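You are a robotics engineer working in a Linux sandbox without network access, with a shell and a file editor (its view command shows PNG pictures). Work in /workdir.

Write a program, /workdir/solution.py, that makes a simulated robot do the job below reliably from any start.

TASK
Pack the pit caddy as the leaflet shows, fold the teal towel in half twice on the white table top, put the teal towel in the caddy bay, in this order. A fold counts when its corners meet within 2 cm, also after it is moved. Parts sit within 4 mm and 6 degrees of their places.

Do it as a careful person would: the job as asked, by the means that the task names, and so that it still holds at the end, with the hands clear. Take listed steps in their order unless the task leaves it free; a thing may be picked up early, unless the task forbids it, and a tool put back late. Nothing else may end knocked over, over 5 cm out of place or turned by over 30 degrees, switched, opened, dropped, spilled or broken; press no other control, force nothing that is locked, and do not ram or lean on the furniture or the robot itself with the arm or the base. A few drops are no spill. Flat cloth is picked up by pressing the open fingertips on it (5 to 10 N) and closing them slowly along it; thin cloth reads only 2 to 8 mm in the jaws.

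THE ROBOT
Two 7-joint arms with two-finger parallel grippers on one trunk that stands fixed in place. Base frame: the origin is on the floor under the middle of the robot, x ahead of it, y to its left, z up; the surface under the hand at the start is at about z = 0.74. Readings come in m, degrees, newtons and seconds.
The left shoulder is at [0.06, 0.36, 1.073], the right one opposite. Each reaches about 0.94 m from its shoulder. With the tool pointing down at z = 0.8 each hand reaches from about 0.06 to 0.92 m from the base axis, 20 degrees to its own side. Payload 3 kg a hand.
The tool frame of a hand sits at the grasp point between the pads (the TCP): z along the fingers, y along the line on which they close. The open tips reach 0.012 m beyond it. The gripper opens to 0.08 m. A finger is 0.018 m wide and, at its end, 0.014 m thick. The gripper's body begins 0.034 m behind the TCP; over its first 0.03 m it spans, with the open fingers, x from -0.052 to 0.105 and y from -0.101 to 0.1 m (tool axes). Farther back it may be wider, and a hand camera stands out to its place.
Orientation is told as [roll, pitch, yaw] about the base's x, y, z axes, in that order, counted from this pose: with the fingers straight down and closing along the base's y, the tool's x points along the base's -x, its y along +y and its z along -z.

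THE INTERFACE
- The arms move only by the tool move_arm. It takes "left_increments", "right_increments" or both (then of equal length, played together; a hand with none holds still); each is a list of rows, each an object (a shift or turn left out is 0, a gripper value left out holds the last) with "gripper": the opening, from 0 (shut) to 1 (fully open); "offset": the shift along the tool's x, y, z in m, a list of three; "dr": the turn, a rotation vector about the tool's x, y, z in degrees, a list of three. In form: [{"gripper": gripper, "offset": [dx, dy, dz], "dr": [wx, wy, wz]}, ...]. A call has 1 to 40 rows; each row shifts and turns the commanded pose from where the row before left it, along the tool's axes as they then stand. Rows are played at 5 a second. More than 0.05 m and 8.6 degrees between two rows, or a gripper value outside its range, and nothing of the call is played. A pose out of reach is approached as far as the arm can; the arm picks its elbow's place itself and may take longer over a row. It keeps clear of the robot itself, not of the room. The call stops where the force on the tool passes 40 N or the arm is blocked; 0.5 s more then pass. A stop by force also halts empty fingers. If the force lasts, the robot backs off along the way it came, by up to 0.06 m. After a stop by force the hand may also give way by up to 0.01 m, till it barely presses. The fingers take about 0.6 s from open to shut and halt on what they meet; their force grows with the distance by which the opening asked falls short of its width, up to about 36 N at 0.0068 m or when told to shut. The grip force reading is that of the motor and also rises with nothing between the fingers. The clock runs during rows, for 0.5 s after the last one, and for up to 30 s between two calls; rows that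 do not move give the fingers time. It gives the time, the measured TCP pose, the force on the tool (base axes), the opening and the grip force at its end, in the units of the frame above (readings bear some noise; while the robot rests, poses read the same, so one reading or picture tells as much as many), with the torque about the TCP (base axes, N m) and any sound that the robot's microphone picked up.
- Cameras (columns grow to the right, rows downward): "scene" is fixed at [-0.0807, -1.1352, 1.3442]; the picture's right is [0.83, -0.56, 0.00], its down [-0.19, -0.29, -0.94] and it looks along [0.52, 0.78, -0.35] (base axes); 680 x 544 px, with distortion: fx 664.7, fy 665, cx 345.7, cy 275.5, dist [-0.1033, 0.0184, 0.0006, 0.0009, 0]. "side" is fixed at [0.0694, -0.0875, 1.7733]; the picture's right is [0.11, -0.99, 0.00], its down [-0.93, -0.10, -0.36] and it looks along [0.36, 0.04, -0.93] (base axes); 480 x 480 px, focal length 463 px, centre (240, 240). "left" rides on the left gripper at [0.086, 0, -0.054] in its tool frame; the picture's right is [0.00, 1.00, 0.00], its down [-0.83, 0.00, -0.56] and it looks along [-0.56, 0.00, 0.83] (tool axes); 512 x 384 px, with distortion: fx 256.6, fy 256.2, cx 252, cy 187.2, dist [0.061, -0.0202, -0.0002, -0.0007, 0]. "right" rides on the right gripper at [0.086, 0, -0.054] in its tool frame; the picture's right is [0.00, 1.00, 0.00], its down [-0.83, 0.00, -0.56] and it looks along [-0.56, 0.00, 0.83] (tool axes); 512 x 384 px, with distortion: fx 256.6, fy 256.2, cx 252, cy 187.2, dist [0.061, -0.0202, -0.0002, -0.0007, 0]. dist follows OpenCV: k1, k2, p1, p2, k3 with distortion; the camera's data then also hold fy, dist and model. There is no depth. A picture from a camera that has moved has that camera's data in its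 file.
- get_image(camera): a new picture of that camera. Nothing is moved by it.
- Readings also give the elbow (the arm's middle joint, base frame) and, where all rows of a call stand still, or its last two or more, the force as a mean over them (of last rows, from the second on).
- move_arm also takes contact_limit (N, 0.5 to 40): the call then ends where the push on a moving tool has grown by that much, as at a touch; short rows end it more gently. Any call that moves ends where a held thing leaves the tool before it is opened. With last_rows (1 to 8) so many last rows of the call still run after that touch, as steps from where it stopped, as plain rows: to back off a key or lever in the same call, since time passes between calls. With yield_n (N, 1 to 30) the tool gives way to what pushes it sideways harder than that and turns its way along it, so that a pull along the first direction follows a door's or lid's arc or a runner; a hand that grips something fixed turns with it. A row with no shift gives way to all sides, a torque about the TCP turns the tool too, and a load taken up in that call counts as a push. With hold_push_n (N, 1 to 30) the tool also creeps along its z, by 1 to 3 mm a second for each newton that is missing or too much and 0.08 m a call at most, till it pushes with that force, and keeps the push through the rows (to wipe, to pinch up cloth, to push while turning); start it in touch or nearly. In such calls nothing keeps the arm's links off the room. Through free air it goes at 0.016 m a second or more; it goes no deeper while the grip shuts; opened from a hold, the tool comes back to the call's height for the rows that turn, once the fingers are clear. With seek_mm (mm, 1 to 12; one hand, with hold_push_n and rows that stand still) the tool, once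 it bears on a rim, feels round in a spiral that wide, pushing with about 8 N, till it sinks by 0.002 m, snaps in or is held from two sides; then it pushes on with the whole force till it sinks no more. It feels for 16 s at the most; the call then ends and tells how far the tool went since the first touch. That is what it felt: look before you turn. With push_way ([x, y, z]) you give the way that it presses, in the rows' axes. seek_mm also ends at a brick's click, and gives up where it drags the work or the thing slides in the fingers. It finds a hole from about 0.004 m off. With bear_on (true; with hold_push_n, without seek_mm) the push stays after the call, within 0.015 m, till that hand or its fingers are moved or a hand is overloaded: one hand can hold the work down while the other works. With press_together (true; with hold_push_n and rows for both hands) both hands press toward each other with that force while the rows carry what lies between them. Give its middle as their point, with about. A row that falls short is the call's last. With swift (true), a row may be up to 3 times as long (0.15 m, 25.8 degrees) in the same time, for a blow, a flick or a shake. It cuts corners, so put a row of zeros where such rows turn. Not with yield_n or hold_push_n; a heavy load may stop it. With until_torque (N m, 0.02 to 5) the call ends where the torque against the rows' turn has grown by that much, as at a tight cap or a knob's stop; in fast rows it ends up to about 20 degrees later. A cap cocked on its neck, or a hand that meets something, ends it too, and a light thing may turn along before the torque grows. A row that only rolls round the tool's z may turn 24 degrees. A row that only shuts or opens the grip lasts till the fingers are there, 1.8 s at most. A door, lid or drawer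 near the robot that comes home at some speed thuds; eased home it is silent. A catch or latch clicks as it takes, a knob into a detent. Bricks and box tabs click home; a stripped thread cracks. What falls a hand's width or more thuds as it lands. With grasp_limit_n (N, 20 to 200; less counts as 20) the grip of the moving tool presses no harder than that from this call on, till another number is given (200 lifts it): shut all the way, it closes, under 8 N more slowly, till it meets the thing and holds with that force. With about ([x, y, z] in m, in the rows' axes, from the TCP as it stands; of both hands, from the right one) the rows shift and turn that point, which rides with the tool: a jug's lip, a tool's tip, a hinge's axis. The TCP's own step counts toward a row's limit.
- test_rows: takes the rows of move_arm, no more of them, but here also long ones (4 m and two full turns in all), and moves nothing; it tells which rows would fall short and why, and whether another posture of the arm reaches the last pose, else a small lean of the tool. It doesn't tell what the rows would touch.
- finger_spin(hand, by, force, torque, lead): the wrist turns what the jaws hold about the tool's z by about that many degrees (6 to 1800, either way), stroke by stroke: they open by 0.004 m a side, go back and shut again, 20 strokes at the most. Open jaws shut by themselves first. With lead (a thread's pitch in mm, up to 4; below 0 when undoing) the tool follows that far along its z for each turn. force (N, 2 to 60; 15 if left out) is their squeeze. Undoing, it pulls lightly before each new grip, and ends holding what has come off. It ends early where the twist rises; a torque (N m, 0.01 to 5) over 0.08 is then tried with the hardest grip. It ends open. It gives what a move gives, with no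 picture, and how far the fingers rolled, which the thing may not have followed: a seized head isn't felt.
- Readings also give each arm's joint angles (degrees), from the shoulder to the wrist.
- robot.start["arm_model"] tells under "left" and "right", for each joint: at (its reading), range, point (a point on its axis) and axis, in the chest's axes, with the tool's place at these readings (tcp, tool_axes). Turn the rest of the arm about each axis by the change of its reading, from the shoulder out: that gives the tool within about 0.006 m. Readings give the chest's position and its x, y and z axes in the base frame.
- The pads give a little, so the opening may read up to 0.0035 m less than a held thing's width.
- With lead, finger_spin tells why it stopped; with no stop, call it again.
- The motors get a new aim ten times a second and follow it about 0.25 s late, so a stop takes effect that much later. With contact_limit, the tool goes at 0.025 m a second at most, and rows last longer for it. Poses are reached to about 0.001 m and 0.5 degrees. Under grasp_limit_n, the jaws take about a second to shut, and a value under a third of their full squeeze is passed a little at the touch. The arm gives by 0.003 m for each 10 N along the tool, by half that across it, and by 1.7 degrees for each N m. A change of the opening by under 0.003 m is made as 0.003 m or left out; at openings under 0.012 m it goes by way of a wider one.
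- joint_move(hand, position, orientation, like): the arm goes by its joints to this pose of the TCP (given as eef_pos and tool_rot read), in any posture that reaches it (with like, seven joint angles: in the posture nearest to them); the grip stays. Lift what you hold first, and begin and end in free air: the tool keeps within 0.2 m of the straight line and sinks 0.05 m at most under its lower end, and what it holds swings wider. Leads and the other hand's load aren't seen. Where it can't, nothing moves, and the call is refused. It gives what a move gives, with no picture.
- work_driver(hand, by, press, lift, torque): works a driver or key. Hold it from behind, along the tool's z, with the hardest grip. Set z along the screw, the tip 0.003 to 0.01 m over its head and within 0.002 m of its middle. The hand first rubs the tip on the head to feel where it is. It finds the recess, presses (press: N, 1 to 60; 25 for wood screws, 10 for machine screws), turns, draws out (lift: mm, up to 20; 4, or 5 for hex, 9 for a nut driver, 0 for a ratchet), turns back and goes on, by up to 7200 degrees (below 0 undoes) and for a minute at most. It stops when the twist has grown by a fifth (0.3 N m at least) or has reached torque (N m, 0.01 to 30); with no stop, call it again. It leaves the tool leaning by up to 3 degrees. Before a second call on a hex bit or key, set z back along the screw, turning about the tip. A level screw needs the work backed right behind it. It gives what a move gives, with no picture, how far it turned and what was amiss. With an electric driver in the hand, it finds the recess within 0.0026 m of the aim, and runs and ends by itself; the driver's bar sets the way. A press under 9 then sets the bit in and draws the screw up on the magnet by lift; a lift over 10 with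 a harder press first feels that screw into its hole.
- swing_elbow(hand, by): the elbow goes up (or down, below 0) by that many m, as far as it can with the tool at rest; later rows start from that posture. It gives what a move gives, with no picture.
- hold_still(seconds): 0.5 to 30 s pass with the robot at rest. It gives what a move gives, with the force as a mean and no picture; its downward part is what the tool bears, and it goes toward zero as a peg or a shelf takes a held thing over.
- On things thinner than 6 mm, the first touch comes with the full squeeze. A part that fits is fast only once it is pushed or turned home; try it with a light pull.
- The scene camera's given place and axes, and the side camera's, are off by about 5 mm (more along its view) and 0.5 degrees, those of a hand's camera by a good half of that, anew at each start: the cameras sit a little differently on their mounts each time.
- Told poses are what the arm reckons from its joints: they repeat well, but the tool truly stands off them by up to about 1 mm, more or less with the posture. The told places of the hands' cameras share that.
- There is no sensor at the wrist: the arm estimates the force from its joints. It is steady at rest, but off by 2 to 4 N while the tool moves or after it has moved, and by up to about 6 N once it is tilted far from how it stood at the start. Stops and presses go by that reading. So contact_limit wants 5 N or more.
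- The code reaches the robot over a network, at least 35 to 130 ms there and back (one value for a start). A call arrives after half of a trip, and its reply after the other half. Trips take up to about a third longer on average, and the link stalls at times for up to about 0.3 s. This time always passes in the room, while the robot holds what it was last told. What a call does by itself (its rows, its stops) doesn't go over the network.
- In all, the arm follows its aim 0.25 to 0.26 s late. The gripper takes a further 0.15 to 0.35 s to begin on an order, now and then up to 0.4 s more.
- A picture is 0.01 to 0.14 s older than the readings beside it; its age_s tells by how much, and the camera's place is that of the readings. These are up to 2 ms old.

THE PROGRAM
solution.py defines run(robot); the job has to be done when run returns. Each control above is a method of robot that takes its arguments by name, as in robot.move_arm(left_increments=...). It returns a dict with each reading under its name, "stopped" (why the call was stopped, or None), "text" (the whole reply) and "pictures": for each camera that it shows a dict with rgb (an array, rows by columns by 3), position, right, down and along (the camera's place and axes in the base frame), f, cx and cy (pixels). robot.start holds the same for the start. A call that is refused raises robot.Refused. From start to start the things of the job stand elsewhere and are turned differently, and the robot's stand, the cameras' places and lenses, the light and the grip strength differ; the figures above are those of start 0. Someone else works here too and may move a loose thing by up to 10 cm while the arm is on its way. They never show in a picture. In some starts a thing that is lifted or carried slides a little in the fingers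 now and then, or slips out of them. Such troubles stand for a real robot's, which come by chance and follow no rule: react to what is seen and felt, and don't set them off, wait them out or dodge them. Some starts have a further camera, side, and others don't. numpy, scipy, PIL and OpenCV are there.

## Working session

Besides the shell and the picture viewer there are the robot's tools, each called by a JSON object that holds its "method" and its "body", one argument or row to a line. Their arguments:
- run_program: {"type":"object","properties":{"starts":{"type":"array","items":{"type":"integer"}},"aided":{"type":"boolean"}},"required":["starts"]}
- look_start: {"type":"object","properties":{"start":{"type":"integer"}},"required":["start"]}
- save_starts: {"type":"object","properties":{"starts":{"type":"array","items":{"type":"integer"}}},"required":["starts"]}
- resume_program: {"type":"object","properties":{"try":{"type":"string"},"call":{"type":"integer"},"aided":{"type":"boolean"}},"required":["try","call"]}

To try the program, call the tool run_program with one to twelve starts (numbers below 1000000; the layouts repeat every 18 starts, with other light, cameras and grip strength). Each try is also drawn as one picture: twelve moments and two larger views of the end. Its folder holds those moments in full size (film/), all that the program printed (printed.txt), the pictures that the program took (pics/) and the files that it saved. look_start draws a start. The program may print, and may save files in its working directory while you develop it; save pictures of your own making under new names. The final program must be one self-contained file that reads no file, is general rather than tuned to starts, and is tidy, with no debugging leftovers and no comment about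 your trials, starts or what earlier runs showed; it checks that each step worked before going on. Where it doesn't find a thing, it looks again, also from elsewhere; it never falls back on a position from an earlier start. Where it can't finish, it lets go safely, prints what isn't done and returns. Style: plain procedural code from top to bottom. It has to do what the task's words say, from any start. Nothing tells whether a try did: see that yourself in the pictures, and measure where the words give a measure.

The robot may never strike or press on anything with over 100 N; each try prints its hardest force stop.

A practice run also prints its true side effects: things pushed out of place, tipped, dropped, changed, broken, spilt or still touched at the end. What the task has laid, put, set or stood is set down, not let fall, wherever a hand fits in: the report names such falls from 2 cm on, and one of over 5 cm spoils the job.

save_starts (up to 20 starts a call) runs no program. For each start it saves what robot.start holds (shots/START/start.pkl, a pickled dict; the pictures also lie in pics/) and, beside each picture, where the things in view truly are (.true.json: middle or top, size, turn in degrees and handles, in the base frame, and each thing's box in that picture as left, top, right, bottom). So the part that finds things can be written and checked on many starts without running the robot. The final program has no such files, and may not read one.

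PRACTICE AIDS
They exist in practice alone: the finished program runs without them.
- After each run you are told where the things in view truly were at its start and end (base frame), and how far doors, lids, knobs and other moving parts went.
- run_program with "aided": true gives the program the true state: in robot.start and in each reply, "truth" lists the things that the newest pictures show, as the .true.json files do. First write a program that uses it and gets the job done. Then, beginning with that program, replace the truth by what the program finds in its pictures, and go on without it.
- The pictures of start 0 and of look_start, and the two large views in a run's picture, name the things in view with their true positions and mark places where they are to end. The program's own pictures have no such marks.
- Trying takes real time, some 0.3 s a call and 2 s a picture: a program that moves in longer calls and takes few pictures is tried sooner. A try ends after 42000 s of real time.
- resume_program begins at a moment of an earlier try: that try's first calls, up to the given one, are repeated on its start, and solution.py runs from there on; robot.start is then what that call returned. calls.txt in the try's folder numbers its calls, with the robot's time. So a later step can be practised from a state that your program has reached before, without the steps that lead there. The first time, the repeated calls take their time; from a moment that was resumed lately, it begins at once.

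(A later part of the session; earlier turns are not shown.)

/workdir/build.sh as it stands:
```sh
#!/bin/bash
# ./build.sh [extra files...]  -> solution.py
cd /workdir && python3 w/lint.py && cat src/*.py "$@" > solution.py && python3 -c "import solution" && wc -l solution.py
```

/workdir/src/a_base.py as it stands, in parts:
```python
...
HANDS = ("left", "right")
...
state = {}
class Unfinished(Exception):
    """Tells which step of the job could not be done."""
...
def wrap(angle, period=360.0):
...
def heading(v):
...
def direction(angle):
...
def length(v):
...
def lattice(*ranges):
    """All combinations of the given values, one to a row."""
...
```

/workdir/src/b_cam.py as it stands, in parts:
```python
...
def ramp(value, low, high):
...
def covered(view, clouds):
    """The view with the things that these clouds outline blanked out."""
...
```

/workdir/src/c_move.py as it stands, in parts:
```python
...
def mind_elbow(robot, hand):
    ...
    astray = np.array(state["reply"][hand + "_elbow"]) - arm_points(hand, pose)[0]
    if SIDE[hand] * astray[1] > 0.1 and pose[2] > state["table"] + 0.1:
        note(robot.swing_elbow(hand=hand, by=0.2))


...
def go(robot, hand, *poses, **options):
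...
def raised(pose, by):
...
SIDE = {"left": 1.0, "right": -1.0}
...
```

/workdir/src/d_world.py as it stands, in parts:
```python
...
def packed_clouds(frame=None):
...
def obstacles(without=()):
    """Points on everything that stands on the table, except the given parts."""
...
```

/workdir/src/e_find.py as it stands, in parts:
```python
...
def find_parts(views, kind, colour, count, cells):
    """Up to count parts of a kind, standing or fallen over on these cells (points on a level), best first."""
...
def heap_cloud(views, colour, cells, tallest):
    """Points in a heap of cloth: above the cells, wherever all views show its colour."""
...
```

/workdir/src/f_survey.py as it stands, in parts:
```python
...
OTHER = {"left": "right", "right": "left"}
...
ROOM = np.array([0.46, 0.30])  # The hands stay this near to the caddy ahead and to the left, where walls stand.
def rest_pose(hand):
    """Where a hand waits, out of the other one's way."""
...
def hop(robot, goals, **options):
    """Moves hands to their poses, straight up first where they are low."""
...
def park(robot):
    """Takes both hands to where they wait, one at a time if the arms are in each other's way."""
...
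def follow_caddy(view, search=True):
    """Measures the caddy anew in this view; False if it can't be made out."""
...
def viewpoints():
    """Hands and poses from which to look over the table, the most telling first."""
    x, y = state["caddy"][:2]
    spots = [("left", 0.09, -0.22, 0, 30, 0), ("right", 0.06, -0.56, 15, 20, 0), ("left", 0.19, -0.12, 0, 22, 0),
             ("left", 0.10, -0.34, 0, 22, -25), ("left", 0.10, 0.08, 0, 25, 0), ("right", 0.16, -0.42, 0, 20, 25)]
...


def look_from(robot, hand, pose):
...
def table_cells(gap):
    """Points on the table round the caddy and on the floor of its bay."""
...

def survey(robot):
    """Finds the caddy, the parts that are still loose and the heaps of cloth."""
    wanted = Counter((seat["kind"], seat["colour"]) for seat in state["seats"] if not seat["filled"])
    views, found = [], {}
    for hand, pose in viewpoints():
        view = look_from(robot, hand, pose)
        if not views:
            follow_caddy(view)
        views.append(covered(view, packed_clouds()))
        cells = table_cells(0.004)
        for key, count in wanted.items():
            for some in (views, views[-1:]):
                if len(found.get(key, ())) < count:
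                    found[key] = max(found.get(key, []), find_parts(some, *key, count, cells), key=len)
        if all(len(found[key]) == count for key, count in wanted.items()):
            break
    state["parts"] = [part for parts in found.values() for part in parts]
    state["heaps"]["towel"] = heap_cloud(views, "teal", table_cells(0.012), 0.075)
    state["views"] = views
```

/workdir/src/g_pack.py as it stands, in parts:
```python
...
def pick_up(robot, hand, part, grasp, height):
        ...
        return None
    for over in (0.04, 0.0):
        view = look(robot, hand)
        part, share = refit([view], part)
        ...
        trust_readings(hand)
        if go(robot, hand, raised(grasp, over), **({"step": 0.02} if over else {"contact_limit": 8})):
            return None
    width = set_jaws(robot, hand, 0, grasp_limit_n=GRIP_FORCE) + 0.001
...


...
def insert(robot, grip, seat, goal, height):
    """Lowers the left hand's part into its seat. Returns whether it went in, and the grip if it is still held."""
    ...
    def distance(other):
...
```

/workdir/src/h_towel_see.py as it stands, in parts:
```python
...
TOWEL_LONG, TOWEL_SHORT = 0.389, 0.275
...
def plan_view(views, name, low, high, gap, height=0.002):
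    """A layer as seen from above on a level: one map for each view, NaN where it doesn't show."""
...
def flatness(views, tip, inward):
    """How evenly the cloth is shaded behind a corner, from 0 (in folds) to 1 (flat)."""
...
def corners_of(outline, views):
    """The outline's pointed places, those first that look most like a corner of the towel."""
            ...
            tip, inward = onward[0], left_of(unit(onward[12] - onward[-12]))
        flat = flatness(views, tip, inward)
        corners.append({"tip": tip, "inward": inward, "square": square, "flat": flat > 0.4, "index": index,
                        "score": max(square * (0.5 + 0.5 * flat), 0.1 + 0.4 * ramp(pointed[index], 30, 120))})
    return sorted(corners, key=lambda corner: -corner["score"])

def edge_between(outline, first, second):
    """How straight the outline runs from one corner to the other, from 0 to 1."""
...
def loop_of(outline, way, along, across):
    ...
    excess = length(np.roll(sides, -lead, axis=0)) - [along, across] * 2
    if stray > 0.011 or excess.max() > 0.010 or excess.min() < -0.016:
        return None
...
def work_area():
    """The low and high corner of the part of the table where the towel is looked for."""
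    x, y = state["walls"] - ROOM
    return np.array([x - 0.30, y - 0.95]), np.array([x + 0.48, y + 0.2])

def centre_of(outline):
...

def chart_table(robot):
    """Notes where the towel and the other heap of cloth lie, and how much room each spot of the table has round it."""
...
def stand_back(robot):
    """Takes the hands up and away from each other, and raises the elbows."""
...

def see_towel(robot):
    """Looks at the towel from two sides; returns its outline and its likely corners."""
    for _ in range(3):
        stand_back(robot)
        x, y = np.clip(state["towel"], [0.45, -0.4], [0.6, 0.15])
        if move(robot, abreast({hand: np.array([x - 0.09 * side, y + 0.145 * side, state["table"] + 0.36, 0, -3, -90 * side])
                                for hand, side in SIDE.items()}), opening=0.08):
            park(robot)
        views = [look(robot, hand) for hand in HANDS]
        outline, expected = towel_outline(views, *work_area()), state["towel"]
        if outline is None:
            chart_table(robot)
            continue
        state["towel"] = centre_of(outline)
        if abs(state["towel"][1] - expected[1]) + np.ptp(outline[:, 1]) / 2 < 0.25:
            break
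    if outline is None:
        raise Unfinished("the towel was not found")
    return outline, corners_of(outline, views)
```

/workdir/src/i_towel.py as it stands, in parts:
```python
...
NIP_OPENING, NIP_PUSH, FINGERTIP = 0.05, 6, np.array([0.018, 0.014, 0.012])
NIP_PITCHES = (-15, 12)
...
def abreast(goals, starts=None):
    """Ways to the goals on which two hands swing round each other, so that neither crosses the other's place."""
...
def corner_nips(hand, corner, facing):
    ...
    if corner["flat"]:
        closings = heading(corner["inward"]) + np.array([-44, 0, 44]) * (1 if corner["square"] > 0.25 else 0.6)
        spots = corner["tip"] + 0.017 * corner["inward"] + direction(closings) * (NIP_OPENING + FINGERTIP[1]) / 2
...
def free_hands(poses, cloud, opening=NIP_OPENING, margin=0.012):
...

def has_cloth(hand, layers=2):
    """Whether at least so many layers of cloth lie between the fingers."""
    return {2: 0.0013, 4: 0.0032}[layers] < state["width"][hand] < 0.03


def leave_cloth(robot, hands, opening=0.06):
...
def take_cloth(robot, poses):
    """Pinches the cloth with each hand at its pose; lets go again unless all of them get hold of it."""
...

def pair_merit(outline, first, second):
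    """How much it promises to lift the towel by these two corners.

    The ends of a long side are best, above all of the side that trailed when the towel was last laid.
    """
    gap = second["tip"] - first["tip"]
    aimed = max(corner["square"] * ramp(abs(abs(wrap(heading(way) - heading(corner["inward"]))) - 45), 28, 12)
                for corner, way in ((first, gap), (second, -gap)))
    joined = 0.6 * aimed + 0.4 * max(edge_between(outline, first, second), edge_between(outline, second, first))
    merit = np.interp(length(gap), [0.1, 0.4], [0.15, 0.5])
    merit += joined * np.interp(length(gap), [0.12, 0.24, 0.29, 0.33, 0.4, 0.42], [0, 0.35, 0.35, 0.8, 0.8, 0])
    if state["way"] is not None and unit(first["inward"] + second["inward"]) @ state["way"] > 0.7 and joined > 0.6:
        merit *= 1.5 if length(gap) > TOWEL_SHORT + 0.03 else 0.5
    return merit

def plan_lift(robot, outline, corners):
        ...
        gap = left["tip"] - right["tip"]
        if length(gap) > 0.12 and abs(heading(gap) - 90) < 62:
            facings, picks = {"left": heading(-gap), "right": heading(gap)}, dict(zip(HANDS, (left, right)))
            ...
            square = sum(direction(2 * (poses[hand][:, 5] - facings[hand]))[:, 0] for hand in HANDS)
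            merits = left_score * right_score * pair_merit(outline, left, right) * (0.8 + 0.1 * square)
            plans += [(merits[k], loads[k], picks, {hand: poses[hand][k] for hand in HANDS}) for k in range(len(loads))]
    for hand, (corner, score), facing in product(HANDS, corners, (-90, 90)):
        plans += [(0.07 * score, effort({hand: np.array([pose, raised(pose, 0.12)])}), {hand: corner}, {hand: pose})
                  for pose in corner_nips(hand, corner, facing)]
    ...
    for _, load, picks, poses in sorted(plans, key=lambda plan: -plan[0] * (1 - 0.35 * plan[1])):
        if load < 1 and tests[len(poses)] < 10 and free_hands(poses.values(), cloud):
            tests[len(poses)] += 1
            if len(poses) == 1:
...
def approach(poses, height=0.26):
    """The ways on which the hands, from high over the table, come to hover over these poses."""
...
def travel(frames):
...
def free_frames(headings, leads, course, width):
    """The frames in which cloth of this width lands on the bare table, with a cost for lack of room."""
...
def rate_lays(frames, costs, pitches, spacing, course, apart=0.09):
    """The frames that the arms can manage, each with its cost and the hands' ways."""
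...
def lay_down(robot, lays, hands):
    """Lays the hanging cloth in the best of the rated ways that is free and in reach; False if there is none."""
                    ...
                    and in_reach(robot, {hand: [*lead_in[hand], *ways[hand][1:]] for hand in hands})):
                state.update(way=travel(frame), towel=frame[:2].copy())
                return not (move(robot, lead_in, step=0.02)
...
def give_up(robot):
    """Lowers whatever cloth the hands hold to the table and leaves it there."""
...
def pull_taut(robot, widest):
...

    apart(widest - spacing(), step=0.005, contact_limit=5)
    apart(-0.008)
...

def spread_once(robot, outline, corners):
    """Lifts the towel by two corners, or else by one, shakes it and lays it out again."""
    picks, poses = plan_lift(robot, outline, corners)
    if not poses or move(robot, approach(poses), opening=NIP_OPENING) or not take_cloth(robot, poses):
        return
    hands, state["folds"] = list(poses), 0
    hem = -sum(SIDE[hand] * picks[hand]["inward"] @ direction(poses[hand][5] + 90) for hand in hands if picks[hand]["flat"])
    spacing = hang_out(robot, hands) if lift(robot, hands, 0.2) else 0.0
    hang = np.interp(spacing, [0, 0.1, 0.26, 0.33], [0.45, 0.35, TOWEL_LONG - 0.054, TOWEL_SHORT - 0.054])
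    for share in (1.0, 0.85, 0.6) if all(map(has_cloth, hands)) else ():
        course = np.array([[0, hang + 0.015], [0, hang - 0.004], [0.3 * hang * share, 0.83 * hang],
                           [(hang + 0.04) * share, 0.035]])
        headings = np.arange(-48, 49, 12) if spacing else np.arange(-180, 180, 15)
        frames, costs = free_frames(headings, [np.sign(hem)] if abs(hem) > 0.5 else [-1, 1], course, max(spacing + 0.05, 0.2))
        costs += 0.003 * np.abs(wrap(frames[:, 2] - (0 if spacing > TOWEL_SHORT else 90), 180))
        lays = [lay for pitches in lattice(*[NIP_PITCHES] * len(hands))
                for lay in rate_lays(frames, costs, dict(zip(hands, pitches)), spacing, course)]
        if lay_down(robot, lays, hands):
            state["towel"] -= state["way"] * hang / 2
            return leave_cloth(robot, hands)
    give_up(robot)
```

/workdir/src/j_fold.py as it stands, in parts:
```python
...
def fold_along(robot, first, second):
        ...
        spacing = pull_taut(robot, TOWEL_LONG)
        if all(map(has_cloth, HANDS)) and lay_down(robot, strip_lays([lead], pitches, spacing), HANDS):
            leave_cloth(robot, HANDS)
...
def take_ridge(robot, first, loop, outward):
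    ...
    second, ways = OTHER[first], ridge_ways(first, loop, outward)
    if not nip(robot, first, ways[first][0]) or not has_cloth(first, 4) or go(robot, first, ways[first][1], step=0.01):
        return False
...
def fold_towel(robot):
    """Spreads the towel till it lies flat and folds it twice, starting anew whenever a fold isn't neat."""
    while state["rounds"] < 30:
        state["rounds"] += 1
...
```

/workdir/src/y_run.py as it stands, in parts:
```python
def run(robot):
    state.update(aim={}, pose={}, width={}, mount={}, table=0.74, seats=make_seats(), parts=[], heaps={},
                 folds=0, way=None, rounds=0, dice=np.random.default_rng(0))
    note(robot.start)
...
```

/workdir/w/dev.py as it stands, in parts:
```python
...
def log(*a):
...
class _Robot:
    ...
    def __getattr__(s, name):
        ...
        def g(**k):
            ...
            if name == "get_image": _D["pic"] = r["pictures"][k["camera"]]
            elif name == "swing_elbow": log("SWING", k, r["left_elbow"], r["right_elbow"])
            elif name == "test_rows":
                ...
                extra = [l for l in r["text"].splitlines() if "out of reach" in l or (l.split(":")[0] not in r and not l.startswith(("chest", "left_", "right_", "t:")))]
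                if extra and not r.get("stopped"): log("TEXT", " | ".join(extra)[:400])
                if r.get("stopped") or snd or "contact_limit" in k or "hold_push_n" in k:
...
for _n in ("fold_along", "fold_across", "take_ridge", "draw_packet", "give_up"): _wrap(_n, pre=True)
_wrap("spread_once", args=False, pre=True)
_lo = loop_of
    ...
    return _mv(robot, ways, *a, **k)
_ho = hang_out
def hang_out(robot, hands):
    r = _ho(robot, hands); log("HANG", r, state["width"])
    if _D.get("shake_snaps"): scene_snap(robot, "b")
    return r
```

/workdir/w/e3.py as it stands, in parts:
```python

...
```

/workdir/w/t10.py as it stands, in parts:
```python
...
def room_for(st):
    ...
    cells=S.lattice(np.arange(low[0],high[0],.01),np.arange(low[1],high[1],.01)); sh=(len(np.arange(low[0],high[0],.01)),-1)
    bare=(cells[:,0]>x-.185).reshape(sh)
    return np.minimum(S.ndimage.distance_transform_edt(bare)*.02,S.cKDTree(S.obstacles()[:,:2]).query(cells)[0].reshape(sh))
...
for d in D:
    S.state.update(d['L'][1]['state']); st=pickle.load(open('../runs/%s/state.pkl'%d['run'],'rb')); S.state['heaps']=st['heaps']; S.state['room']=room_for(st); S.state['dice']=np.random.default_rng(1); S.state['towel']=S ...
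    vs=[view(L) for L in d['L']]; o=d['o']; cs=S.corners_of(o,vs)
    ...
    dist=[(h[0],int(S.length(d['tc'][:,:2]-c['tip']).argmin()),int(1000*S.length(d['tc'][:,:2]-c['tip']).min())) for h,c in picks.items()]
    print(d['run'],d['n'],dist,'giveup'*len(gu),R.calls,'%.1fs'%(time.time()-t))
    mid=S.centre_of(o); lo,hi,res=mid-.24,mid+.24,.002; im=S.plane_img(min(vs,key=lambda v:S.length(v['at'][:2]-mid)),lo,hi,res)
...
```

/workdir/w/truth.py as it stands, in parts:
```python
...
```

```bash
cd /workdir && cut -c13-200 runs/060_start3/log.txt | tr -s ' ' | head -70
```

```text
SWING {hand:left,by:0.2} [0.0279, 0.3439, 1.398] [0.0672, -0.3852, 1.399]
TO [0.35, -0.15, 1, 0, 0, 10]
E [0.44 0.47 1.02 0.1 0. 0.6 ] [0.01 0.33 1.39] [ 0. -0.01 -0. ] [-20. -24. 5. 151. 2. 53. -17.]
E [0.42 0.31 1.02 0.1 0.1 3. ] [-0.03 0.32 1.38] [-0.01 -0.05 -0. ] [ -9. -31. 17. 156. 11. 54. 2.]
E [ 0.39 0.16 1.01 0.1 -0.2 5. ] [-0.02 0.31 1.39] [-0.04 -0.07 -0.01] [ -2. -28. 33. 152. 18. 53. 22.]
E [0.37 0. 1.01 0.1 0.2 7.5 ] [0.05 0.3 1.39] [-0.04 -0.03 -0. ] [ -2. -12. 50. 138. 12. 51. 47.]
E [ 0.35 -0.15 1. -0.2 0. 9.9 ] [0.19 0.27 1.36] [ 0.06 0.03 -0.01] [ 9. 18. 54. 115. -18. 55. 82.]
SWING {hand:left,by:0.2} [0.1687, 0.2607, 1.364] [0.0672, -0.3852, 1.399]
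TO [0.474, 0.259, 1, 0, 0, -130]
E [ 0.37 -0.09 1. -0.3 -0.1 -12.1 ] [0.13 0.29 1.38] [ 0.01 0.01 -0. ] [ 12. 5. 44. 125. -4. 51. 46.]
E [ 0.4 0. 1. -0.1 -0.3 -41.6] [0.08 0.3 1.39] [-0.01 -0.01 -0. ] [ 8. -6. 39. 135. 5. 49. 2.]
E [ 0.42 0.09 1. -0.2 -0.2 -71.1 ] [0.06 0.32 1.4 ] [-0.02 -0.03 -0. ] [ 8. -12. 29. 142. 8. 49. -40.]
E [ 0.45 0.17 1. -0.3 -0.1 -100.6 ] [0.05 0.34 1.4 ] [-0.01 -0.02 -0. ] [ 8. -15. 18. 146. 6. 49. -80.]
E [ 0.47 0.26 1. -0.1 -0.1 -129.8 ] [0.05 0.35 1.4 ] [-0. -0.01 -0. ] [ 7. -16. 7. 147. 2. 49. -118.]
SWING {hand:left,by:0.2} [0.0528, 0.351, 1.399] [0.0672, -0.3852, 1.399]
TO [0.35, -0.15, 1, 0, 0, -170]
E [ 0.44 0.15 1. -0.2 0.4 -140.9 ] [0.06 0.34 1.4 ] [-0.01 -0.02 -0. ] [ 15. -14. 14. 145. 4. 49. -115.]
E [ 0.39 -0. 1. 0.1 -0.1 -155.3 ] [0.09 0.31 1.39] [-0.01 -0.01 -0. ] [ 23. -5. 24. 135. 3. 49. -110.]
E [ 0.35 -0.15 1. -0.1 0. -169.9 ] [0.16 0.25 1.37] [ 0.03 0.01 -0. ] [ 32. 12. 30. 115. -8. 54. -104.]
SWING {hand:left,by:0.2} [0.155, 0.253, 1.366] [0.0672, -0.3852, 1.399]
TO [0.474, 0.259, 1, 0, 20, 0]
E [ 0.37 -0.1 1. -0.2 2.7 -147.8 ] [0.13 0.28 1.38] [ 0.01 0.01 -0. ] [ 30. 6. 27. 123. -7. 52. -87.]
E [ 0.39 -0.03 1. 0. 6.1 -118.4 ] [0.11 0.3 1.39] [-0. -0. -0.] [ 27. -1. 24. 130. -6. 53. -63.]
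E [ 0.41 0.04 1. 0.1 9.7 -88.5 ] [0.09 0.31 1.39] [-0.01 -0.01 -0. ] [ 23. -5. 21. 134. -6. 58. -41.]
E [ 0.43 0.12 1. -0.1 13.1 -59. ] [0.09 0.32 1.4 ] [-0.01 -0.01 -0. ] [ 18. -6. 17. 135. -4. 63. -22.]
E [ 0.45 0.19 1. -0.1 16.5 -29.8 ] [0.1 0.33 1.4 ] [-0. -0.01 -0. ] [ 12. -6. 12. 134. -0. 68. -6.]
E [ 0.47 0.26 1. 0. 19.7 0.2 ] [0.12 0.34 1.4 ] [-0. -0. 0.] [ 6. -4. 6. 132. 5. 72. 10.]
SWING {hand:left,by:0.2} [0.1161, 0.345, 1.395] [0.0672, -0.3852, 1.399]
TO [0.474, 0.259, 1, 0, 20, 90]
E [ 0.47 0.26 1. 0.1 19.7 0. ] [0.12 0.34 1.4 ] [-0. -0. 0.] [ 6. -4. 6. 132. 5. 72. 10.]
E [ 0.47 0.26 1. 0. 20. 30.1 ] [0.1 0.35 1.4 ] [-0. -0. -0.] [ 4. -7. 5. 136. 14. 68. 32.]
E [ 0.47 0.26 1. 0.3 20. 59.9 ] [0.08 0.35 1.4 ] [-0. -0.01 -0. ] [ 2. -11. 5. 141. 22. 60. 54.]
E [ 0.47 0.26 1. 0. 20.1 90.1 ] [0.05 0.34 1.4 ] [-0.01 -0.02 -0. ] [ -2. -16. 10. 148. 31. 49. 77.]
SWING {hand:left,by:0.2} [0.0509, 0.3449, 1.399] [0.0672, -0.3852, 1.399]
TO [0.45, 0, 1.1, 0, -3, -90]
E [ 0.47 0.25 1. -0.3 19.2 82.8 ] [0.05 0.34 1.4 ] [-0. -0.02 -0. ] [ -2. -16. 11. 147. 29. 51. 73.]
E [ 0.47 0.21 1.02 0.1 15.2 54. ] [0.07 0.34 1.4 ] [-0.01 -0.02 -0. ] [ 2. -13. 13. 140. 20. 60. 58.]
E [ 0.47 0.17 1.04 0.1 11.7 24.9 ] [0.08 0.34 1.4 ] [-0.01 -0.01 -0. ] [ 7. -10. 15. 134. 12. 65. 40.]
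E [ 0.46 0.12 1.05 -0.2 8.2 -3.8 ] [0.08 0.33 1.4 ] [-0.01 -0.01 -0. ] [ 11. -9. 18. 130. 7. 66. 21.]
E [ 0.46 0.08 1.07 0.1 4.5 -32.5 ] [0.08 0.33 1.4 ] [-0.01 -0.01 -0. ] [ 15. -8. 20. 127. 3. 65. 0.]
E [ 0.45 0.04 1.08 -0.2 0.8 -61.4 ] [0.09 0.32 1.4 ] [-0.01 -0.01 -0. ] [ 18. -8. 20. 124. 3. 63. -24.]
E [ 0.45 0. 1.1 0.1 -3.1 -90.2 ] [0.09 0.32 1.4 ] [-0.01 -0.01 -0. ] [ 21. -6. 20. 121. 5. 62. -51.]
SWING {hand:left,by:0.2} [0.0921, 0.3169, 1.395] [0.0672, -0.3852, 1.399]
TO [0.44, 0.42, 1.08, 0, 20, 0]
E [ 0.45 0.03 1.1 -0.1 -1.3 -82.8 ] [0.08 0.32 1.4 ] [-0.01 -0.01 -0. ] [ 20. -9. 19. 124. 4. 63. -46.]
E [ 0.45 0.16 1.09 -0.1 5.6 -55.2 ] [0.03 0.35 1.4 ] [-0.01 -0.02 -0. ] [ 13. -18. 14. 134. 2. 69. -30.]
E [ 0.44 0.29 1.09 -0.1 13. -27.8 ] [0.02 0.35 1.4 ] [-0. -0.02 -0. ] [ 3. -21. 8. 136. -1. 77. -17.]
E [ 0.44 0.42 1.08 0. 19.8 0.1 ] [0.05 0.36 1.4 ] [ 0. 0. -0.] [ -7. -16. -0. 132. -3. 84. -7.]
SWING {hand:left,by:0.2} [0.05, 0.3589, 1.399] [0.0672, -0.3852, 1.399]
TO [0.45, 0, 1.1, 0, -3, -90]
E [ 0.44 0.39 1.08 0.3 18.1 -6.9 ] [0.04 0.36 1.4 ] [ 0. -0. -0.] [ -5. -18. 2. 134. -3. 82. -9.]
E [ 0.44 0.26 1.09 0. 11.2 -34.5 ] [0.02 0.35 1.4 ] [-0.01 -0.02 -0. ] [ 6. -21. 9. 136. -0. 75. -20.]
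E [ 0.45 0.13 1.09 0.1 4.3 -62.3 ] [0.04 0.34 1.4 ] [-0.01 -0.02 -0. ] [ 16. -16. 15. 132. 2. 68. -33.]
E [ 0.45 0. 1.1 -0.2 -2.9 -89.9 ] [0.09 0.32 1.4 ] [-0.01 -0.01 -0. ] [ 23. -5. 19. 121. 4. 63. -50.]
END [False, False, False, False, False, False, False, False, False, False]
```

```bash
cd /workdir && cat > w/ed.py <<'EOF'
def sub(path, old, new):
    path='/workdir/'+path
    s=open(path).read(); assert s.count(old)==1,(path,old[:60],s.count(old)); open(path,'w').write(s.replace(old,new))
def setfn(path, name, new):
    """replace top-level function `name` by text new"""
    import re
    path='/workdir/'+path
    s=open(path).read(); m=re.search(r'^def %s\(.*?(?=\n\n\n|\Z)'%name,s,re.S|re.M); assert m,name
    open(path,'w').write(s[:m.start()]+new.strip('\n')+s[m.end():]+('' if s[m.end():] else '\n'))
EOF
cd w && python3 - <<'EOF'
from ed import *
sub('src/c_move.py','astray[1] > 0.1 and','astray[1] > 0.07 and')
sub('w/dev.py','log("SWING", k, r["left_elbow"], r["right_elbow"])','log("SWING", _sys._getframe(1).f_code.co_name, k["hand"], state["reply"][k["hand"] + "_elbow"], r[k["hand"] + "_elbow"], np.round(state["reply"][k["hand"] + "_joint angles"]), np.round(r[k["hand"] + "_joint angles"]))')
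sub('w/dev.py','''                if extra and not r.get("stopped")''','''                if "blocked" in str(r.get("stopped")): log("BLOCK", r["left_elbow"], r["right_elbow"], np.round(r["left_joint angles"]), np.round(r["right_joint angles"]))
                if extra and not r.get("stopped")''')
EOF
cd /workdir && python3 - <<'EOF'
import sys; sys.path.insert(0,'w')
from truth import truth
import numpy as np
P=[]
for i in range(18):
    T=truth(i); T=T if isinstance(T,list) else list(T.values())
    c=[t for t in T if t['name']=='pit caddy'][0]['middle']
    for t in T:
        if any(k in t['name'] for k in('wheel','bottle','pack')): P.append(np.array(t['middle'][:2])-c[:2])
P=np.array(P); print(len(P)); print(np.percentile(P,[0,1,5,50,95,99,100],axis=0).round(3))
EOF
```

```text
Traceback (most recent call last):
  File "<stdin>", line 7, in <module>
KeyError: 'middle'
```

```bash
cd /workdir && cat w/truth.py; python3 - <<'EOF'
import sys; sys.path.insert(0,'w')
from truth import truth
import numpy as np
P=[]
T=truth(0); print(str(T)[:300])
for i in range(18):
    T=truth(i); T=T if isinstance(T,list) else list(T.values())
    key=[k for k in T[0] if k in('middle','centre','position','center')][0]
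    c=[t for t in T if t['name']=='pit caddy'][0][key]
    for t in T:
        if any(k in t['name'] for k in('wheel','bottle','pack')): P.append(np.array(t[key][:2])-c[:2])
P=np.array(P); print(len(P)); print(np.percentile(P,[0,1,5,50,95,99,100],axis=0).round(3))
EOF
```

```text
import json,glob,pickle
def truth(i):
    out={}
    for f in sorted(glob.glob(f'/workdir/shots/{i}/pics/*.true.json')):
        for t in json.load(open(f))['things']:
            key=(t['name'],tuple(t.get('centre',t.get('top'))))
            out[key]=t
    return list(out.values())
[{'name': 'white dish wheel', 'centre': [0.401, -0.104, 0.752], 'size': [0.058, 0.057, 0.025], 'yaw': -163.0, 'tilt': 0, 'foot_top_z': [0.74, 0.765], 'box': [250, 255, 275, 281]}, {'name': 'white dish wheel', 'centre': [0.381, -0.009, 0.752], 'size': [0.058, 0.057, 0.025], 'yaw': -73.0, 'tilt': 0, '
180
[[-0.187 -0.469]
 [-0.155 -0.447]
 [-0.136 -0.412]
 [ 0.023 -0.277]
 [ 0.192 -0.178]
 [ 0.215 -0.136]
 [ 0.241 -0.097]]
```

```bash
cd /workdir/w && python3 - <<'EOF'
from ed import *
sub('src/f_survey.py','[("left", 0.09, -0.22, 0, 30, 0)','[("left", 0.04, -0.22, 0, 30, 0)')
setfn('src/f_survey.py','survey','''
def survey(robot):
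    """Finds the caddy, the parts that are still loose and the heaps of cloth."""
    wanted = Counter((seat["kind"], seat["colour"]) for seat in state["seats"] if not seat["filled"])
    views, found = [], {key: [] for key in wanted}

    def in_doubt(key):
        return sum(part["score"] > 0.55 for part in found[key]) < wanted[key]

    for hand, pose in viewpoints():
        view = look_from(robot, hand, pose)
        if not views:
            follow_caddy(view)
        views.append(covered(view, packed_clouds()))
        cells = table_cells(0.004)
        for key, some in product(wanted, (views, views[-1:])[:len(views)]):
            if in_doubt(key):
                found[key] = max(found[key], find_parts(some, *key, wanted[key], cells),
                                 key=lambda parts: sum(part["score"] for part in parts))
        if not any(map(in_doubt, wanted)):
            break
    state["parts"] = [part for parts in found.values() for part in parts]
    state["heaps"]["towel"] = heap_cloud(views, "teal", table_cells(0.012), 0.075)
    state["views"] = views
''')
sub('src/g_pack.py','''    for over in (0.04, 0.0):
''','''    for over in (max(0.04, state["table"] + 0.095 - grasp[2]), 0.0):
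''')
sub('src/g_pack.py','''        if go(robot, hand, raised(grasp, over), **({"step": 0.02} if over else {"contact_limit": 8})):
''','''        pace = {"step": 0.02} if over else {"step": 0.003, "contact_limit": 8}
        if go(robot, hand, raised(grasp, over), **pace):
''')
EOF
cat lk.py; python3 - <<'EOF'
from lk import *
items=[]
for run in ['059_start13','059_start16','059_start2','059_start3']:
    Ls=looks(run); k=[i for i,L in enumerate(Ls) if L['by']=='see_towel'][0]
    vs=[view(L) for L in Ls[k-3:k]]; S.state.update(Ls[k]['state'])
    low,high=S.work_area()
    w=S.plan_view(vs,'white',low,high,.004); m=np.fmax.reduce(w)
    t=np.fmax.reduce(S.plan_view(vs,'teal',low,high,.004))
    im=np.dstack([np.nan_to_num(m,nan=.5),np.nan_to_num(np.maximum(m,t)),np.nan_to_num(m)])[::-1,::-1]
    items.append((run,np.uint8(im*255).copy()))
    ys=np.arange(low[1],high[1],.004); sel=(ys>S.state['caddy'][1]-.65)&(ys<S.state['caddy'][1]-.2)
    share=(np.nan_to_num(m)[:,sel]>.5).mean(1); print(run,S.state['caddy'].round(3),low[0]+.004*np.argmax(share>.6), share[:40:3].round(1))
sheet(items,4)
EOF
```

```text
import sys; sys.path.insert(0,'/workdir')
import pickle, numpy as np, cv2
import solution as S
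S.log=lambda *a: None
def looks(run):
    import glob; out=[]
    for name in sorted(glob.glob('/workdir/runs/%s/looks*.pkl'%run)):
        f=open(name,'rb')
        while True:
            try: out.append(pickle.load(f))
            except EOFError: break
    return out
def view(L):
    v=S.make_view({**L['pic'],'rgb':cv2.imdecode(L['png'],1)},L['mount']); v['pose']=L['pose']; v['hidden']=S.finger_mask(v,L['pose'],L['width']); return v
def sheet(items,cols,out='/workdir/w/a.png',scale=1):
    ims=[]
    for t,im in items:
        im=cv2.resize(np.ascontiguousarray(im),None,fx=scale,fy=scale,interpolation=cv2.INTER_AREA); cv2.putText(im,t,(4,16),0,.5,(0,255,255),1); ims.append(im)
    while len(ims)%cols: ims.append(ims[0]*0)
    cv2.imwrite(out,np.vstack([np.hstack(ims[i:i+cols]) for i in range(0,len(ims),cols)]))
def bgr(L): return cv2.imdecode(L['png'],1)[:,:,::-1]
059_start13 [0.456 0.281 0.668] 0.26934356877503396 [0. 0. 0. 0. 0. 0. 0. 0. 0. 0. 1. 1. 1. 1.]
059_start16 [ 0.509  0.381 -0.076] 0.3225293647682778 [0. 0. 0. 0. 0. 0. 0. 0. 0. 0. 1. 1. 1. 1.]
059_start2 [ 0.411  0.23  -0.183] 0.22355179040430773 [0.  0.  0.  0.  0.  0.  0.  0.1 0.1 0.3 1.  1.  1.  1. ]
059_start3 [ 0.459  0.481 -0.071] 0.2715647142419574 [0. 0. 0. 0. 0. 0. 0. 0. 0. 0. 1. 1. 1. 1.]
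```

View /workdir/w/a.png

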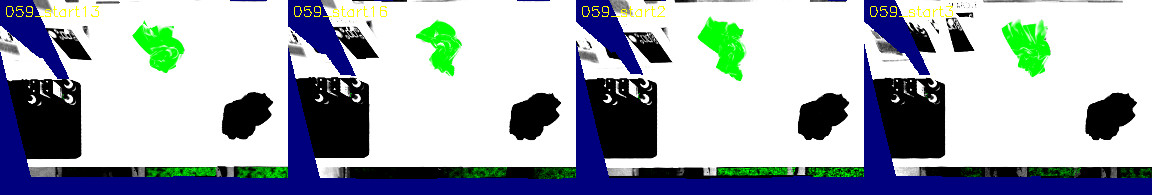

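```bash
cd /workdir && python3 - <<'EOF'
import sys; sys.path.insert(0,'w')
from truth import truth
import numpy as np
for i in range(18):
    T=truth(i); g=lambda n:[t for t in T if t['name']==n][0]
    c=np.array(g('pit caddy')['centre']); t=g('white table top'); 
    P=np.array([t['centre'] for t in T if any(k in t['name'] for k in('wheel','bottle','pack'))])-c
    print(i,c[:2],(np.array(t['top'])-c)[:2].round(3),t['size'],t['yaw'],g('pit caddy')['yaw'],P[:,0].min().round(3),(np.array(g('teal towel')['centre'])-c)[:2].round(2),(np.array(g('leaflet')['centre'])-c)[:2].round(2))
EOF
```

```text
0 [0.46 0.18] [ 0.14 -0.43] [1.55, 0.65] -90.0 -90.0 -0.155 [ 0.24 -0.44] [ 0.34 -0.05]
1 [0.46 0.18] [ 0.14 -0.43] [1.55, 0.65] -90.0 -90.0 -0.078 [ 0.23 -0.44] [ 0.35 -0.07]
2 [0.41 0.23] [ 0.14 -0.43] [1.55, 0.65] -90.0 -90.0 -0.157 [ 0.27 -0.41] [ 0.31 -0.02]
3 [0.46 0.48] [ 0.14 -0.43] [1.55, 0.65] -90.0 -90.0 -0.136 [ 0.26 -0.47] [ 0.34 -0.07]
4 [0.46 0.18] [ 0.14 -0.43] [1.55, 0.65] -90.0 -90.0 -0.15 [ 0.23 -0.44] [ 0.34 -0.07]
5 [0.46 0.18] [ 0.14 -0.43] [1.55, 0.65] -90.0 -90.0 -0.13 [ 0.28 -0.47] [ 0.34 -0.07]
6 [0.41 0.43] [ 0.14 -0.43] [1.55, 0.65] -90.0 -90.0 -0.139 [ 0.28 -0.41] [ 0.35 -0.06]
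7 [0.46 0.33] [ 0.14 -0.43] [1.55, 0.65] -90.0 -90.0 -0.142 [ 0.23 -0.47] [ 0.34 -0.  ]
8 [0.41 0.43] [ 0.14 -0.43] [1.55, 0.65] -90.0 -90.0 -0.135 [ 0.24 -0.46] [ 0.34 -0.01]
9 [0.41 0.33] [ 0.14 -0.43] [1.55, 0.65] -90.0 -90.0 -0.139 [ 0.28 -0.47] [ 0.33 -0.  ]
10 [0.46 0.33] [ 0.14 -0.43] [1.55, 0.65] -90.0 -90.0 -0.134 [ 0.26 -0.43] [0.33 0.02]
11 [0.46 0.28] [ 0.14 -0.43] [1.55, 0.65] -90.0 -90.0 -0.15 [ 0.2  -0.46] [ 0.33 -0.03]
12 [0.41 0.23] [ 0.14 -0.43] [1.55, 0.65] -90.0 -90.0 -0.134 [ 0.3  -0.43] [ 0.36 -0.02]
13 [0.46 0.28] [ 0.14 -0.43] [1.55, 0.65] -90.0 -90.0 -0.187 [ 0.27 -0.45] [ 0.33 -0.01]
14 [0.51 0.43] [ 0.14 -0.43] [1.55, 0.65] -90.0 -90.0 -0.131 [ 0.22 -0.46] [ 0.34 -0.05]
15 [0.46 0.28] [ 0.14 -0.43] [1.55, 0.65] -90.0 -90.0 -0.111 [ 0.25 -0.44] [0.27 0.05]
16 [0.51 0.38] [ 0.14 -0.43] [1.55, 0.65] -90.0 -90.0 -0.129 [ 0.27 -0.42] [ 0.32 -0.  ]
17 [0.46 0.18] [ 0.14 -0.43] [1.55, 0.65] -90.0 -90.0 -0.122 [ 0.28 -0.46] [ 0.33 -0.  ]
```

```bash
cd /workdir/w && python3 - <<'EOF'
from ed import *
H='src/h_towel_see.py'; I='src/i_towel.py'; J='src/j_fold.py'
sub(H,'''        corners.append({"tip": tip, "inward": inward, "square": square, "flat": flat > 0.4, "index": index,
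                        "score": max(square * (0.5 + 0.5 * flat), 0.1 + 0.4 * ramp(pointed[index], 30, 120))})
''','''        score = max(square * (0.35 + 0.65 * even), 0.08 + 0.17 * ramp(pointed[index], 30, 120))
        puckered = any(length(tip - spot) < 0.07 for spot in state["released"])
        corners.append({"tip": tip, "inward": inward, "square": square > 0.25, "flat": even > 0.4, "index": index,
                        "score": score * (0.6 if puckered else 1.0)})
''')
sub(H,'flat = flatness(views, tip, inward)','even = flatness(views, tip, inward)')
sub(H,'return np.array([x - 0.30, y - 0.95])','return np.array([state.get("front", x - 0.30), y - 0.95])')
setfn(H,'chart_table','''
def front_edge(views):
    """Where the white table top begins."""
    x, y = state["walls"] - ROOM
    white = np.nan_to_num(plan_view(views, "white", [x - 0.3, y - 0.65], [x, y - 0.2], 0.002)).max(axis=0)
    return x - 0.294 + 0.002 * np.flatnonzero(white.mean(axis=1) < 0.3).max(initial=0)


def chart_table(robot):
    """Notes where the towel and the other heap of cloth lie, and how much room each spot of the table has."""
    x, y = state["walls"] - ROOM
    spots = (("right", 0.0, -0.88, 20), ("right", 0.1, -0.5, 5), ("left", 0.0, -0.3, 20))
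    views = [look_from(robot, hand, np.array([x + ahead, y + aside, state["table"] + 0.36, 0, pitch, 0]))
             for hand, ahead, aside, pitch in spots]
    state.setdefault("front", front_edge(views))
    low, high = work_area()
    outline = towel_outline(views, low, high)
    if outline is None:
        raise Unfinished("the towel was not found")
    state["towel"] = centre_of(outline)
    cells = lattice(np.arange(low[0], high[0], 0.01), np.arange(low[1], high[1], 0.01), [state["table"]])
    state["heaps"] = {"shirt": heap_cloud(views, "yellow", cells[cells[:, 1] < y - 0.25], 0.14)}
    bare = np.nan_to_num([plan_view(views, name, low, high, 0.01) for name in ("white", "teal")]).max(axis=(0, 1))
    bare = ndimage.binary_closing(np.pad(bare > 0.4, 2), iterations=2)
    to_rim = ndimage.distance_transform_edt(bare)[2:-2, 2:-2] * 0.01 - 0.02
    to_things = cKDTree(obstacles()[:, :2]).query(cells[:, :2])[0].reshape(to_rim.shape)
    state["room"] = np.minimum(2 * to_rim, to_things)
''')
setfn(H,'see_towel','''
def see_towel(robot):
    """Looks at the towel from two sides; returns its outline and its likely corners."""
    def vantage():
        return np.clip(state["towel"], [0.45, -0.4], [0.6, 0.15])

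    for _ in range(3):
        stand_back(robot)
        x, y = vantage()
        poses = {hand: np.array([x - 0.09 * side, y + 0.145 * side, state["table"] + 0.36, 0, -3, -90 * side])
                 for hand, side in SIDE.items()}
        if move(robot, abreast(poses), opening=0.08):
            park(robot)
        views = [look(robot, hand) for hand in HANDS]
        outline = towel_outline(views, *work_area())
        if outline is None:
            chart_table(robot)
            continue
        state["towel"] = centre_of(outline)
        if abs(vantage()[1] - y) < max(0.26 - np.ptp(outline[:, 1]) / 2, 0.035):
            break
    if outline is None:
        raise Unfinished("the towel was not found")
    return outline, corners_of(outline, views)
''')
sub(I,'(1 if corner["square"] > 0.25 else 0.6)','(1 if corner["square"] else 0.6)')
setfn(I,'has_cloth','''
def has_cloth(hand, layers=2):
    """Whether at least so many layers of cloth lie between the fingers."""
    return {2: 0.0013, 3: 0.0027, 4: 0.0032}[layers] < state["width"][hand] < 0.03
''')
setfn(I,'pair_merit','''
def pair_merit(outline, first, second):
    """How much it promises to lift the towel by these two corners.

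    The ends of a long side are best. A short side helps too, but not twice running.
    """
    gap = second["tip"] - first["tip"]
    aimed = [ramp(abs(abs(wrap(heading(way) - heading(corner["inward"]))) - 45), 30, 14)
             for corner, way in ((first, gap), (second, -gap)) if corner["square"]]
    straight = max(edge_between(outline, first, second), edge_between(outline, second, first))
    short = 0.0 if 0.17 < state["spacing"] < TOWEL_SHORT else 0.7
    side = np.interp(length(gap), [0.12, 0.21, 0.29, 0.33, 0.4, 0.42], [0, short, short, 1, 1, 0])
    return np.interp(length(gap), [0.1, 0.4], [0.08, 0.22]) + side * (0.6 * min(aimed, default=0) + 0.4 * straight)
''')
sub(I,'abs(heading(gap) - 90) < 62','abs(wrap(heading(gap) - 90)) < 92')
sub(I,'''            merits = left_score * right_score * pair_merit(outline, left, right) * (0.8 + 0.1 * square)
''','''            merits = left_score * right_score * pair_merit(outline, left, right) * (0.8 + 0.1 * square)
''')
sub(I,'plans += [(0.07 * score,','plans += [(0.02 * score,')
sub(I,'''        if load < 1 and tests[len(poses)] < 10 and free_hands(poses.values(), cloud):
''','''        on_table = all(pose[0] > state["front"] + 0.03 for pose in poses.values())
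        if load < 1 and on_table and tests[len(poses)] < 12 and free_hands(poses.values(), cloud):
''')
sub(I,'step=0.005, contact_limit=5','step=0.0035, contact_limit=5')
setfn(I,'hang_out','''
def hang_out(robot, hands):
    """Holds the towel up over the middle of the free table; returns the hands that still have it and their distance."""
    if not lift(robot, hands, 0.2):
        return go_on_alone(robot, hands)
    gap = length((state["aim"]["left"] - state["aim"]["right"])[:2])
    half, height = (gap / 2 - 0.005, 0.4) if len(hands) == 2 else (0.05, 0.48)
    middle = np.array([0.48, state["walls"][1] - ROOM[1] - 0.42, state["table"] + height, 0, -15, 0])
    move(robot, abreast({hand: middle + SIDE[hand] * np.array([0, half, 0, 0, 0, -90]) for hand in hands}), step=0.03)
    spacing = pull_taut(robot, 0.46) if len(hands) == 2 and all(map(has_cloth, hands)) else 0.0
    return (hands, spacing) if all(map(has_cloth, hands)) else go_on_alone(robot, hands)


def go_on_alone(robot, hands):
    """Takes a hand that has lost the towel out of the way, and hangs the towel from the other one."""
    for hand in filter(has_cloth, hands):
        hop(robot, {OTHER[hand]: rest_pose(OTHER[hand])}, opening=0.08)
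        return hang_out(robot, [hand])
    return [], 0.0
''')
setfn(I,'spread_once','''
def spread_once(robot, outline, corners):
    """Lifts the towel by two corners, or else by one, lets it hang and lays it out again."""
    picks, poses = plan_lift(robot, outline, corners)
    if not poses or move(robot, approach(poses), opening=NIP_OPENING) or not take_cloth(robot, poses):
        return
    hands, spacing = hang_out(robot, list(poses))
    state.update(folds=0, spacing=spacing)
    neat = [hand for hand in hands if picks[hand]["flat"]]
    hem = -sum(SIDE[hand] * picks[hand]["inward"] @ direction(poses[hand][5] + 90) for hand in neat)
    leads = [np.sign(hem)] if abs(hem) > 0.5 else [-1, 1]
    hang = np.interp(spacing, [0, 0.1, 0.26, 0.33], [0.45, 0.35, TOWEL_LONG - 0.054, TOWEL_SHORT - 0.054])
    # Laid aslant, both a long and a short side can be taken next.
    slant = 90 if not spacing else 0 if spacing > (TOWEL_SHORT if len(neat) == 2 else TOWEL_LONG) else 42
    for share in (1.0, 0.85, 0.6) if hands else ():
        course = np.array([[0, hang + 0.015], [0, hang - 0.004], [0.3 * hang * share, 0.83 * hang],
                           [(hang + 0.04) * share, 0.035]])
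        headings = np.arange(-48, 49, 12) if spacing else np.arange(-180, 180, 15)
        frames, costs = free_frames(headings, leads, course, max(spacing + 0.05, 0.2))
        costs += 0.005 * np.abs(np.abs(wrap(frames[:, 2], 180)) - slant)
        lays = [lay for pitches in lattice(*[NIP_PITCHES] * len(hands))
                for lay in rate_lays(frames, costs, dict(zip(hands, pitches)), spacing, course)]
        if lay_down(robot, lays, hands):
            state["towel"] -= state["way"] * hang / 2
            return leave_cloth(robot, hands)
    give_up(robot)
''')
sub(I,'state.update(way=travel(frame), towel=frame[:2].copy())','state.update(way=travel(frame), towel=frame[:2].copy(), released=[way[-1, :2] for way in ways.values()])')
sub(J,'not has_cloth(first, 4) or','not has_cloth(first, 3) or')
sub(H,'excess.min() < -0.016','excess.min() < -0.021')
sub(J,'state["rounds"] < 30','state["rounds"] < 60')
sub('src/y_run.py','folds=0, way=None,','folds=0, way=None, released=[], spacing=0.0,')
sub('w/e3.py','= 18;','= 44;')
sub('w/t10.py',"S.state['room']=room_for(st);","S.state.update(front=S.state['caddy'][0]-.183,released=[],spacing=0); S.state['room']=room_for(st);")
sub('w/t10.py',"bare=(cells[:,0]>x-.185).reshape(sh)","bare=(cells[:,0]>x-.17).reshape(sh)")
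sub('w/t10.py',"print(d['run'],d['n'],dist,","print(d['run'],d['n'],dist,int(S.heading(picks['left']['tip']-picks['right']['tip'])) if len(picks)==2 else '',None if gu or not picks else int(S.heading(S.state['way'])),")
EOF
cd /workdir && ./build.sh w/dev.py w/e3.py && cd w && python3 t10.py 2>&1 | tail -50
```

```text
dup []
undefined set() shadow {('straight_run', 'run'), ('finger_mask', 'block'), ('add', 'shift'), ('likeness', 'product'), ('project', 'flat'), ('fill_seat', 'lift'), ('sight_lines', 'flat'), ('seat_goal', 'lift')}
unused ['on_level'] long lines 10
2225 solution.py
055_start0 293 [('r', 3, 1)]  -59  19 0.1s
055_start0 315 [('l', 0, 28), ('r', 3, 41)] 73 36  20 0.1s
055_start0 344 [('l', 0, 12), ('r', 3, 1)] 111 -156  20 0.1s
055_start0 375 [('l', 0, 13), ('r', 3, 2)] 109 -156  20 0.1s
055_start0 413 [('l', 0, 3), ('r', 3, 2)] 114 -168  20 0.1s
055_start0 430 [('l', 0, 5), ('r', 3, 2)] 113 -156  20 0.1s
055_start0 459 [('r', 3, 3)]  -59  20 0.2s
055_start0 488 [('l', 0, 1), ('r', 2, 3)] 129 -168  20 0.1s
055_start0 523 [('l', 1, 4), ('r', 2, 3)] 135 12  20 0.1s
055_start0 553 [('l', 0, 1), ('r', 3, 2)] 118 -168  20 0.1s
055_start0 582 [('l', 1, 1), ('r', 2, 1)] 105 12  20 0.1s
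055_start0 611 [('l', 0, 1), ('r', 3, 2)] 135 -168  20 0.1s
055_start14 304 [('r', 1, 57)]  -45  19 0.1s
055_start14 323 [('r', 1, 58)]  -45  19 0.1s
055_start14 383 [('l', 0, 12), ('r', 2, 63)] 134 12  20 0.1s
055_start14 412 [('l', 1, 2), ('r', 2, 13)] 99 12  19 0.1s
055_start14 441 [('l', 1, 2), ('r', 2, 11)] 115 -180  19 0.1s
055_start14 473 [('l', 3, 0), ('r', 2, 4)] 138 -180  20 0.1s
055_start14 510 [('l', 0, 4), ('r', 3, 2)] 91 0  19 0.1s
055_start14 539 [('l', 0, 2), ('r', 3, 57)] 90 12  20 0.2s
055_start14 576 [('l', 1, 15), ('r', 2, 3)] 99 12  19 0.2s
055_start14 605 [('l', 0, 5), ('r', 3, 2)] 90 0  19 0.1s
055_start16 336 [('r', 1, 7)]  90  19 0.1s
055_start3 306 [('l', 0, 36)]  -74  19 0.1s
055_start3 330 [('l', 2, 6), ('r', 1, 57)] 121 -24  20 0.1s
055_start3 359 [('l', 3, 48), ('r', 1, 91)] 70 -24  20 0.5s
055_start3 376 [('l', 3, 95), ('r', 1, 91)] 79 -24  20 0.4s
055_start3 393 [('l', 3, 102), ('r', 1, 86)] 81 -24  20 0.3s
055_start3 410 [('l', 3, 80), ('r', 1, 89)] 77 -24  20 0.3s
055_start3 427 [('l', 3, 93), ('r', 1, 85)] 79 -24  20 0.5s
055_start3 444 [('l', 2, 7), ('r', 1, 89)] 54 -24  20 0.3s
055_start3 461 [('l', 2, 4), ('r', 1, 85)] 55 -24  20 0.5s
055_start3 478 [('l', 2, 4), ('r', 1, 87)] 57 -24  20 0.5s
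055_start4 299 [('r', 1, 1)]  -59  19 0.1s
055_start4 321 [('l', 1, 12), ('r', 2, 50)] 81 36  18 0.1s
055_start4 350 [('l', 0, 7), ('r', 1, 5)] 52 -168  20 0.1s
055_start4 383 [('l', 2, 10), ('r', 1, 3)] 90 12  19 0.1s
055_start4 418 [('r', 0, 16)]  -59  19 0.2s
055_start4 445 [('l', 3, 3), ('r', 2, 49)] 83 12  19 0.1s
055_start4 477 [('l', 1, 3), ('r', 3, 36)] 30 -156  20 0.1s
055_start4 506 [('l', 0, 1), ('r', 2, 2)] 118 -168  19 0.2s
055_start4 535 [('l', 1, 3), ('r', 2, 28)] 61 36  19 0.1s
055_start4 564 [('l', 0, 4), ('r', 3, 3)] 122 36  19 0.1s
055_start4 593 [('l', 0, 4), ('r', 3, 44)] 141 36  20 0.1s
055_start4 622 [('l', 0, 4), ('r', 3, 80)] 100 36  19 0.2s
055_start6 332 [('r', 2, 39)]  -45  19 0.1s
```

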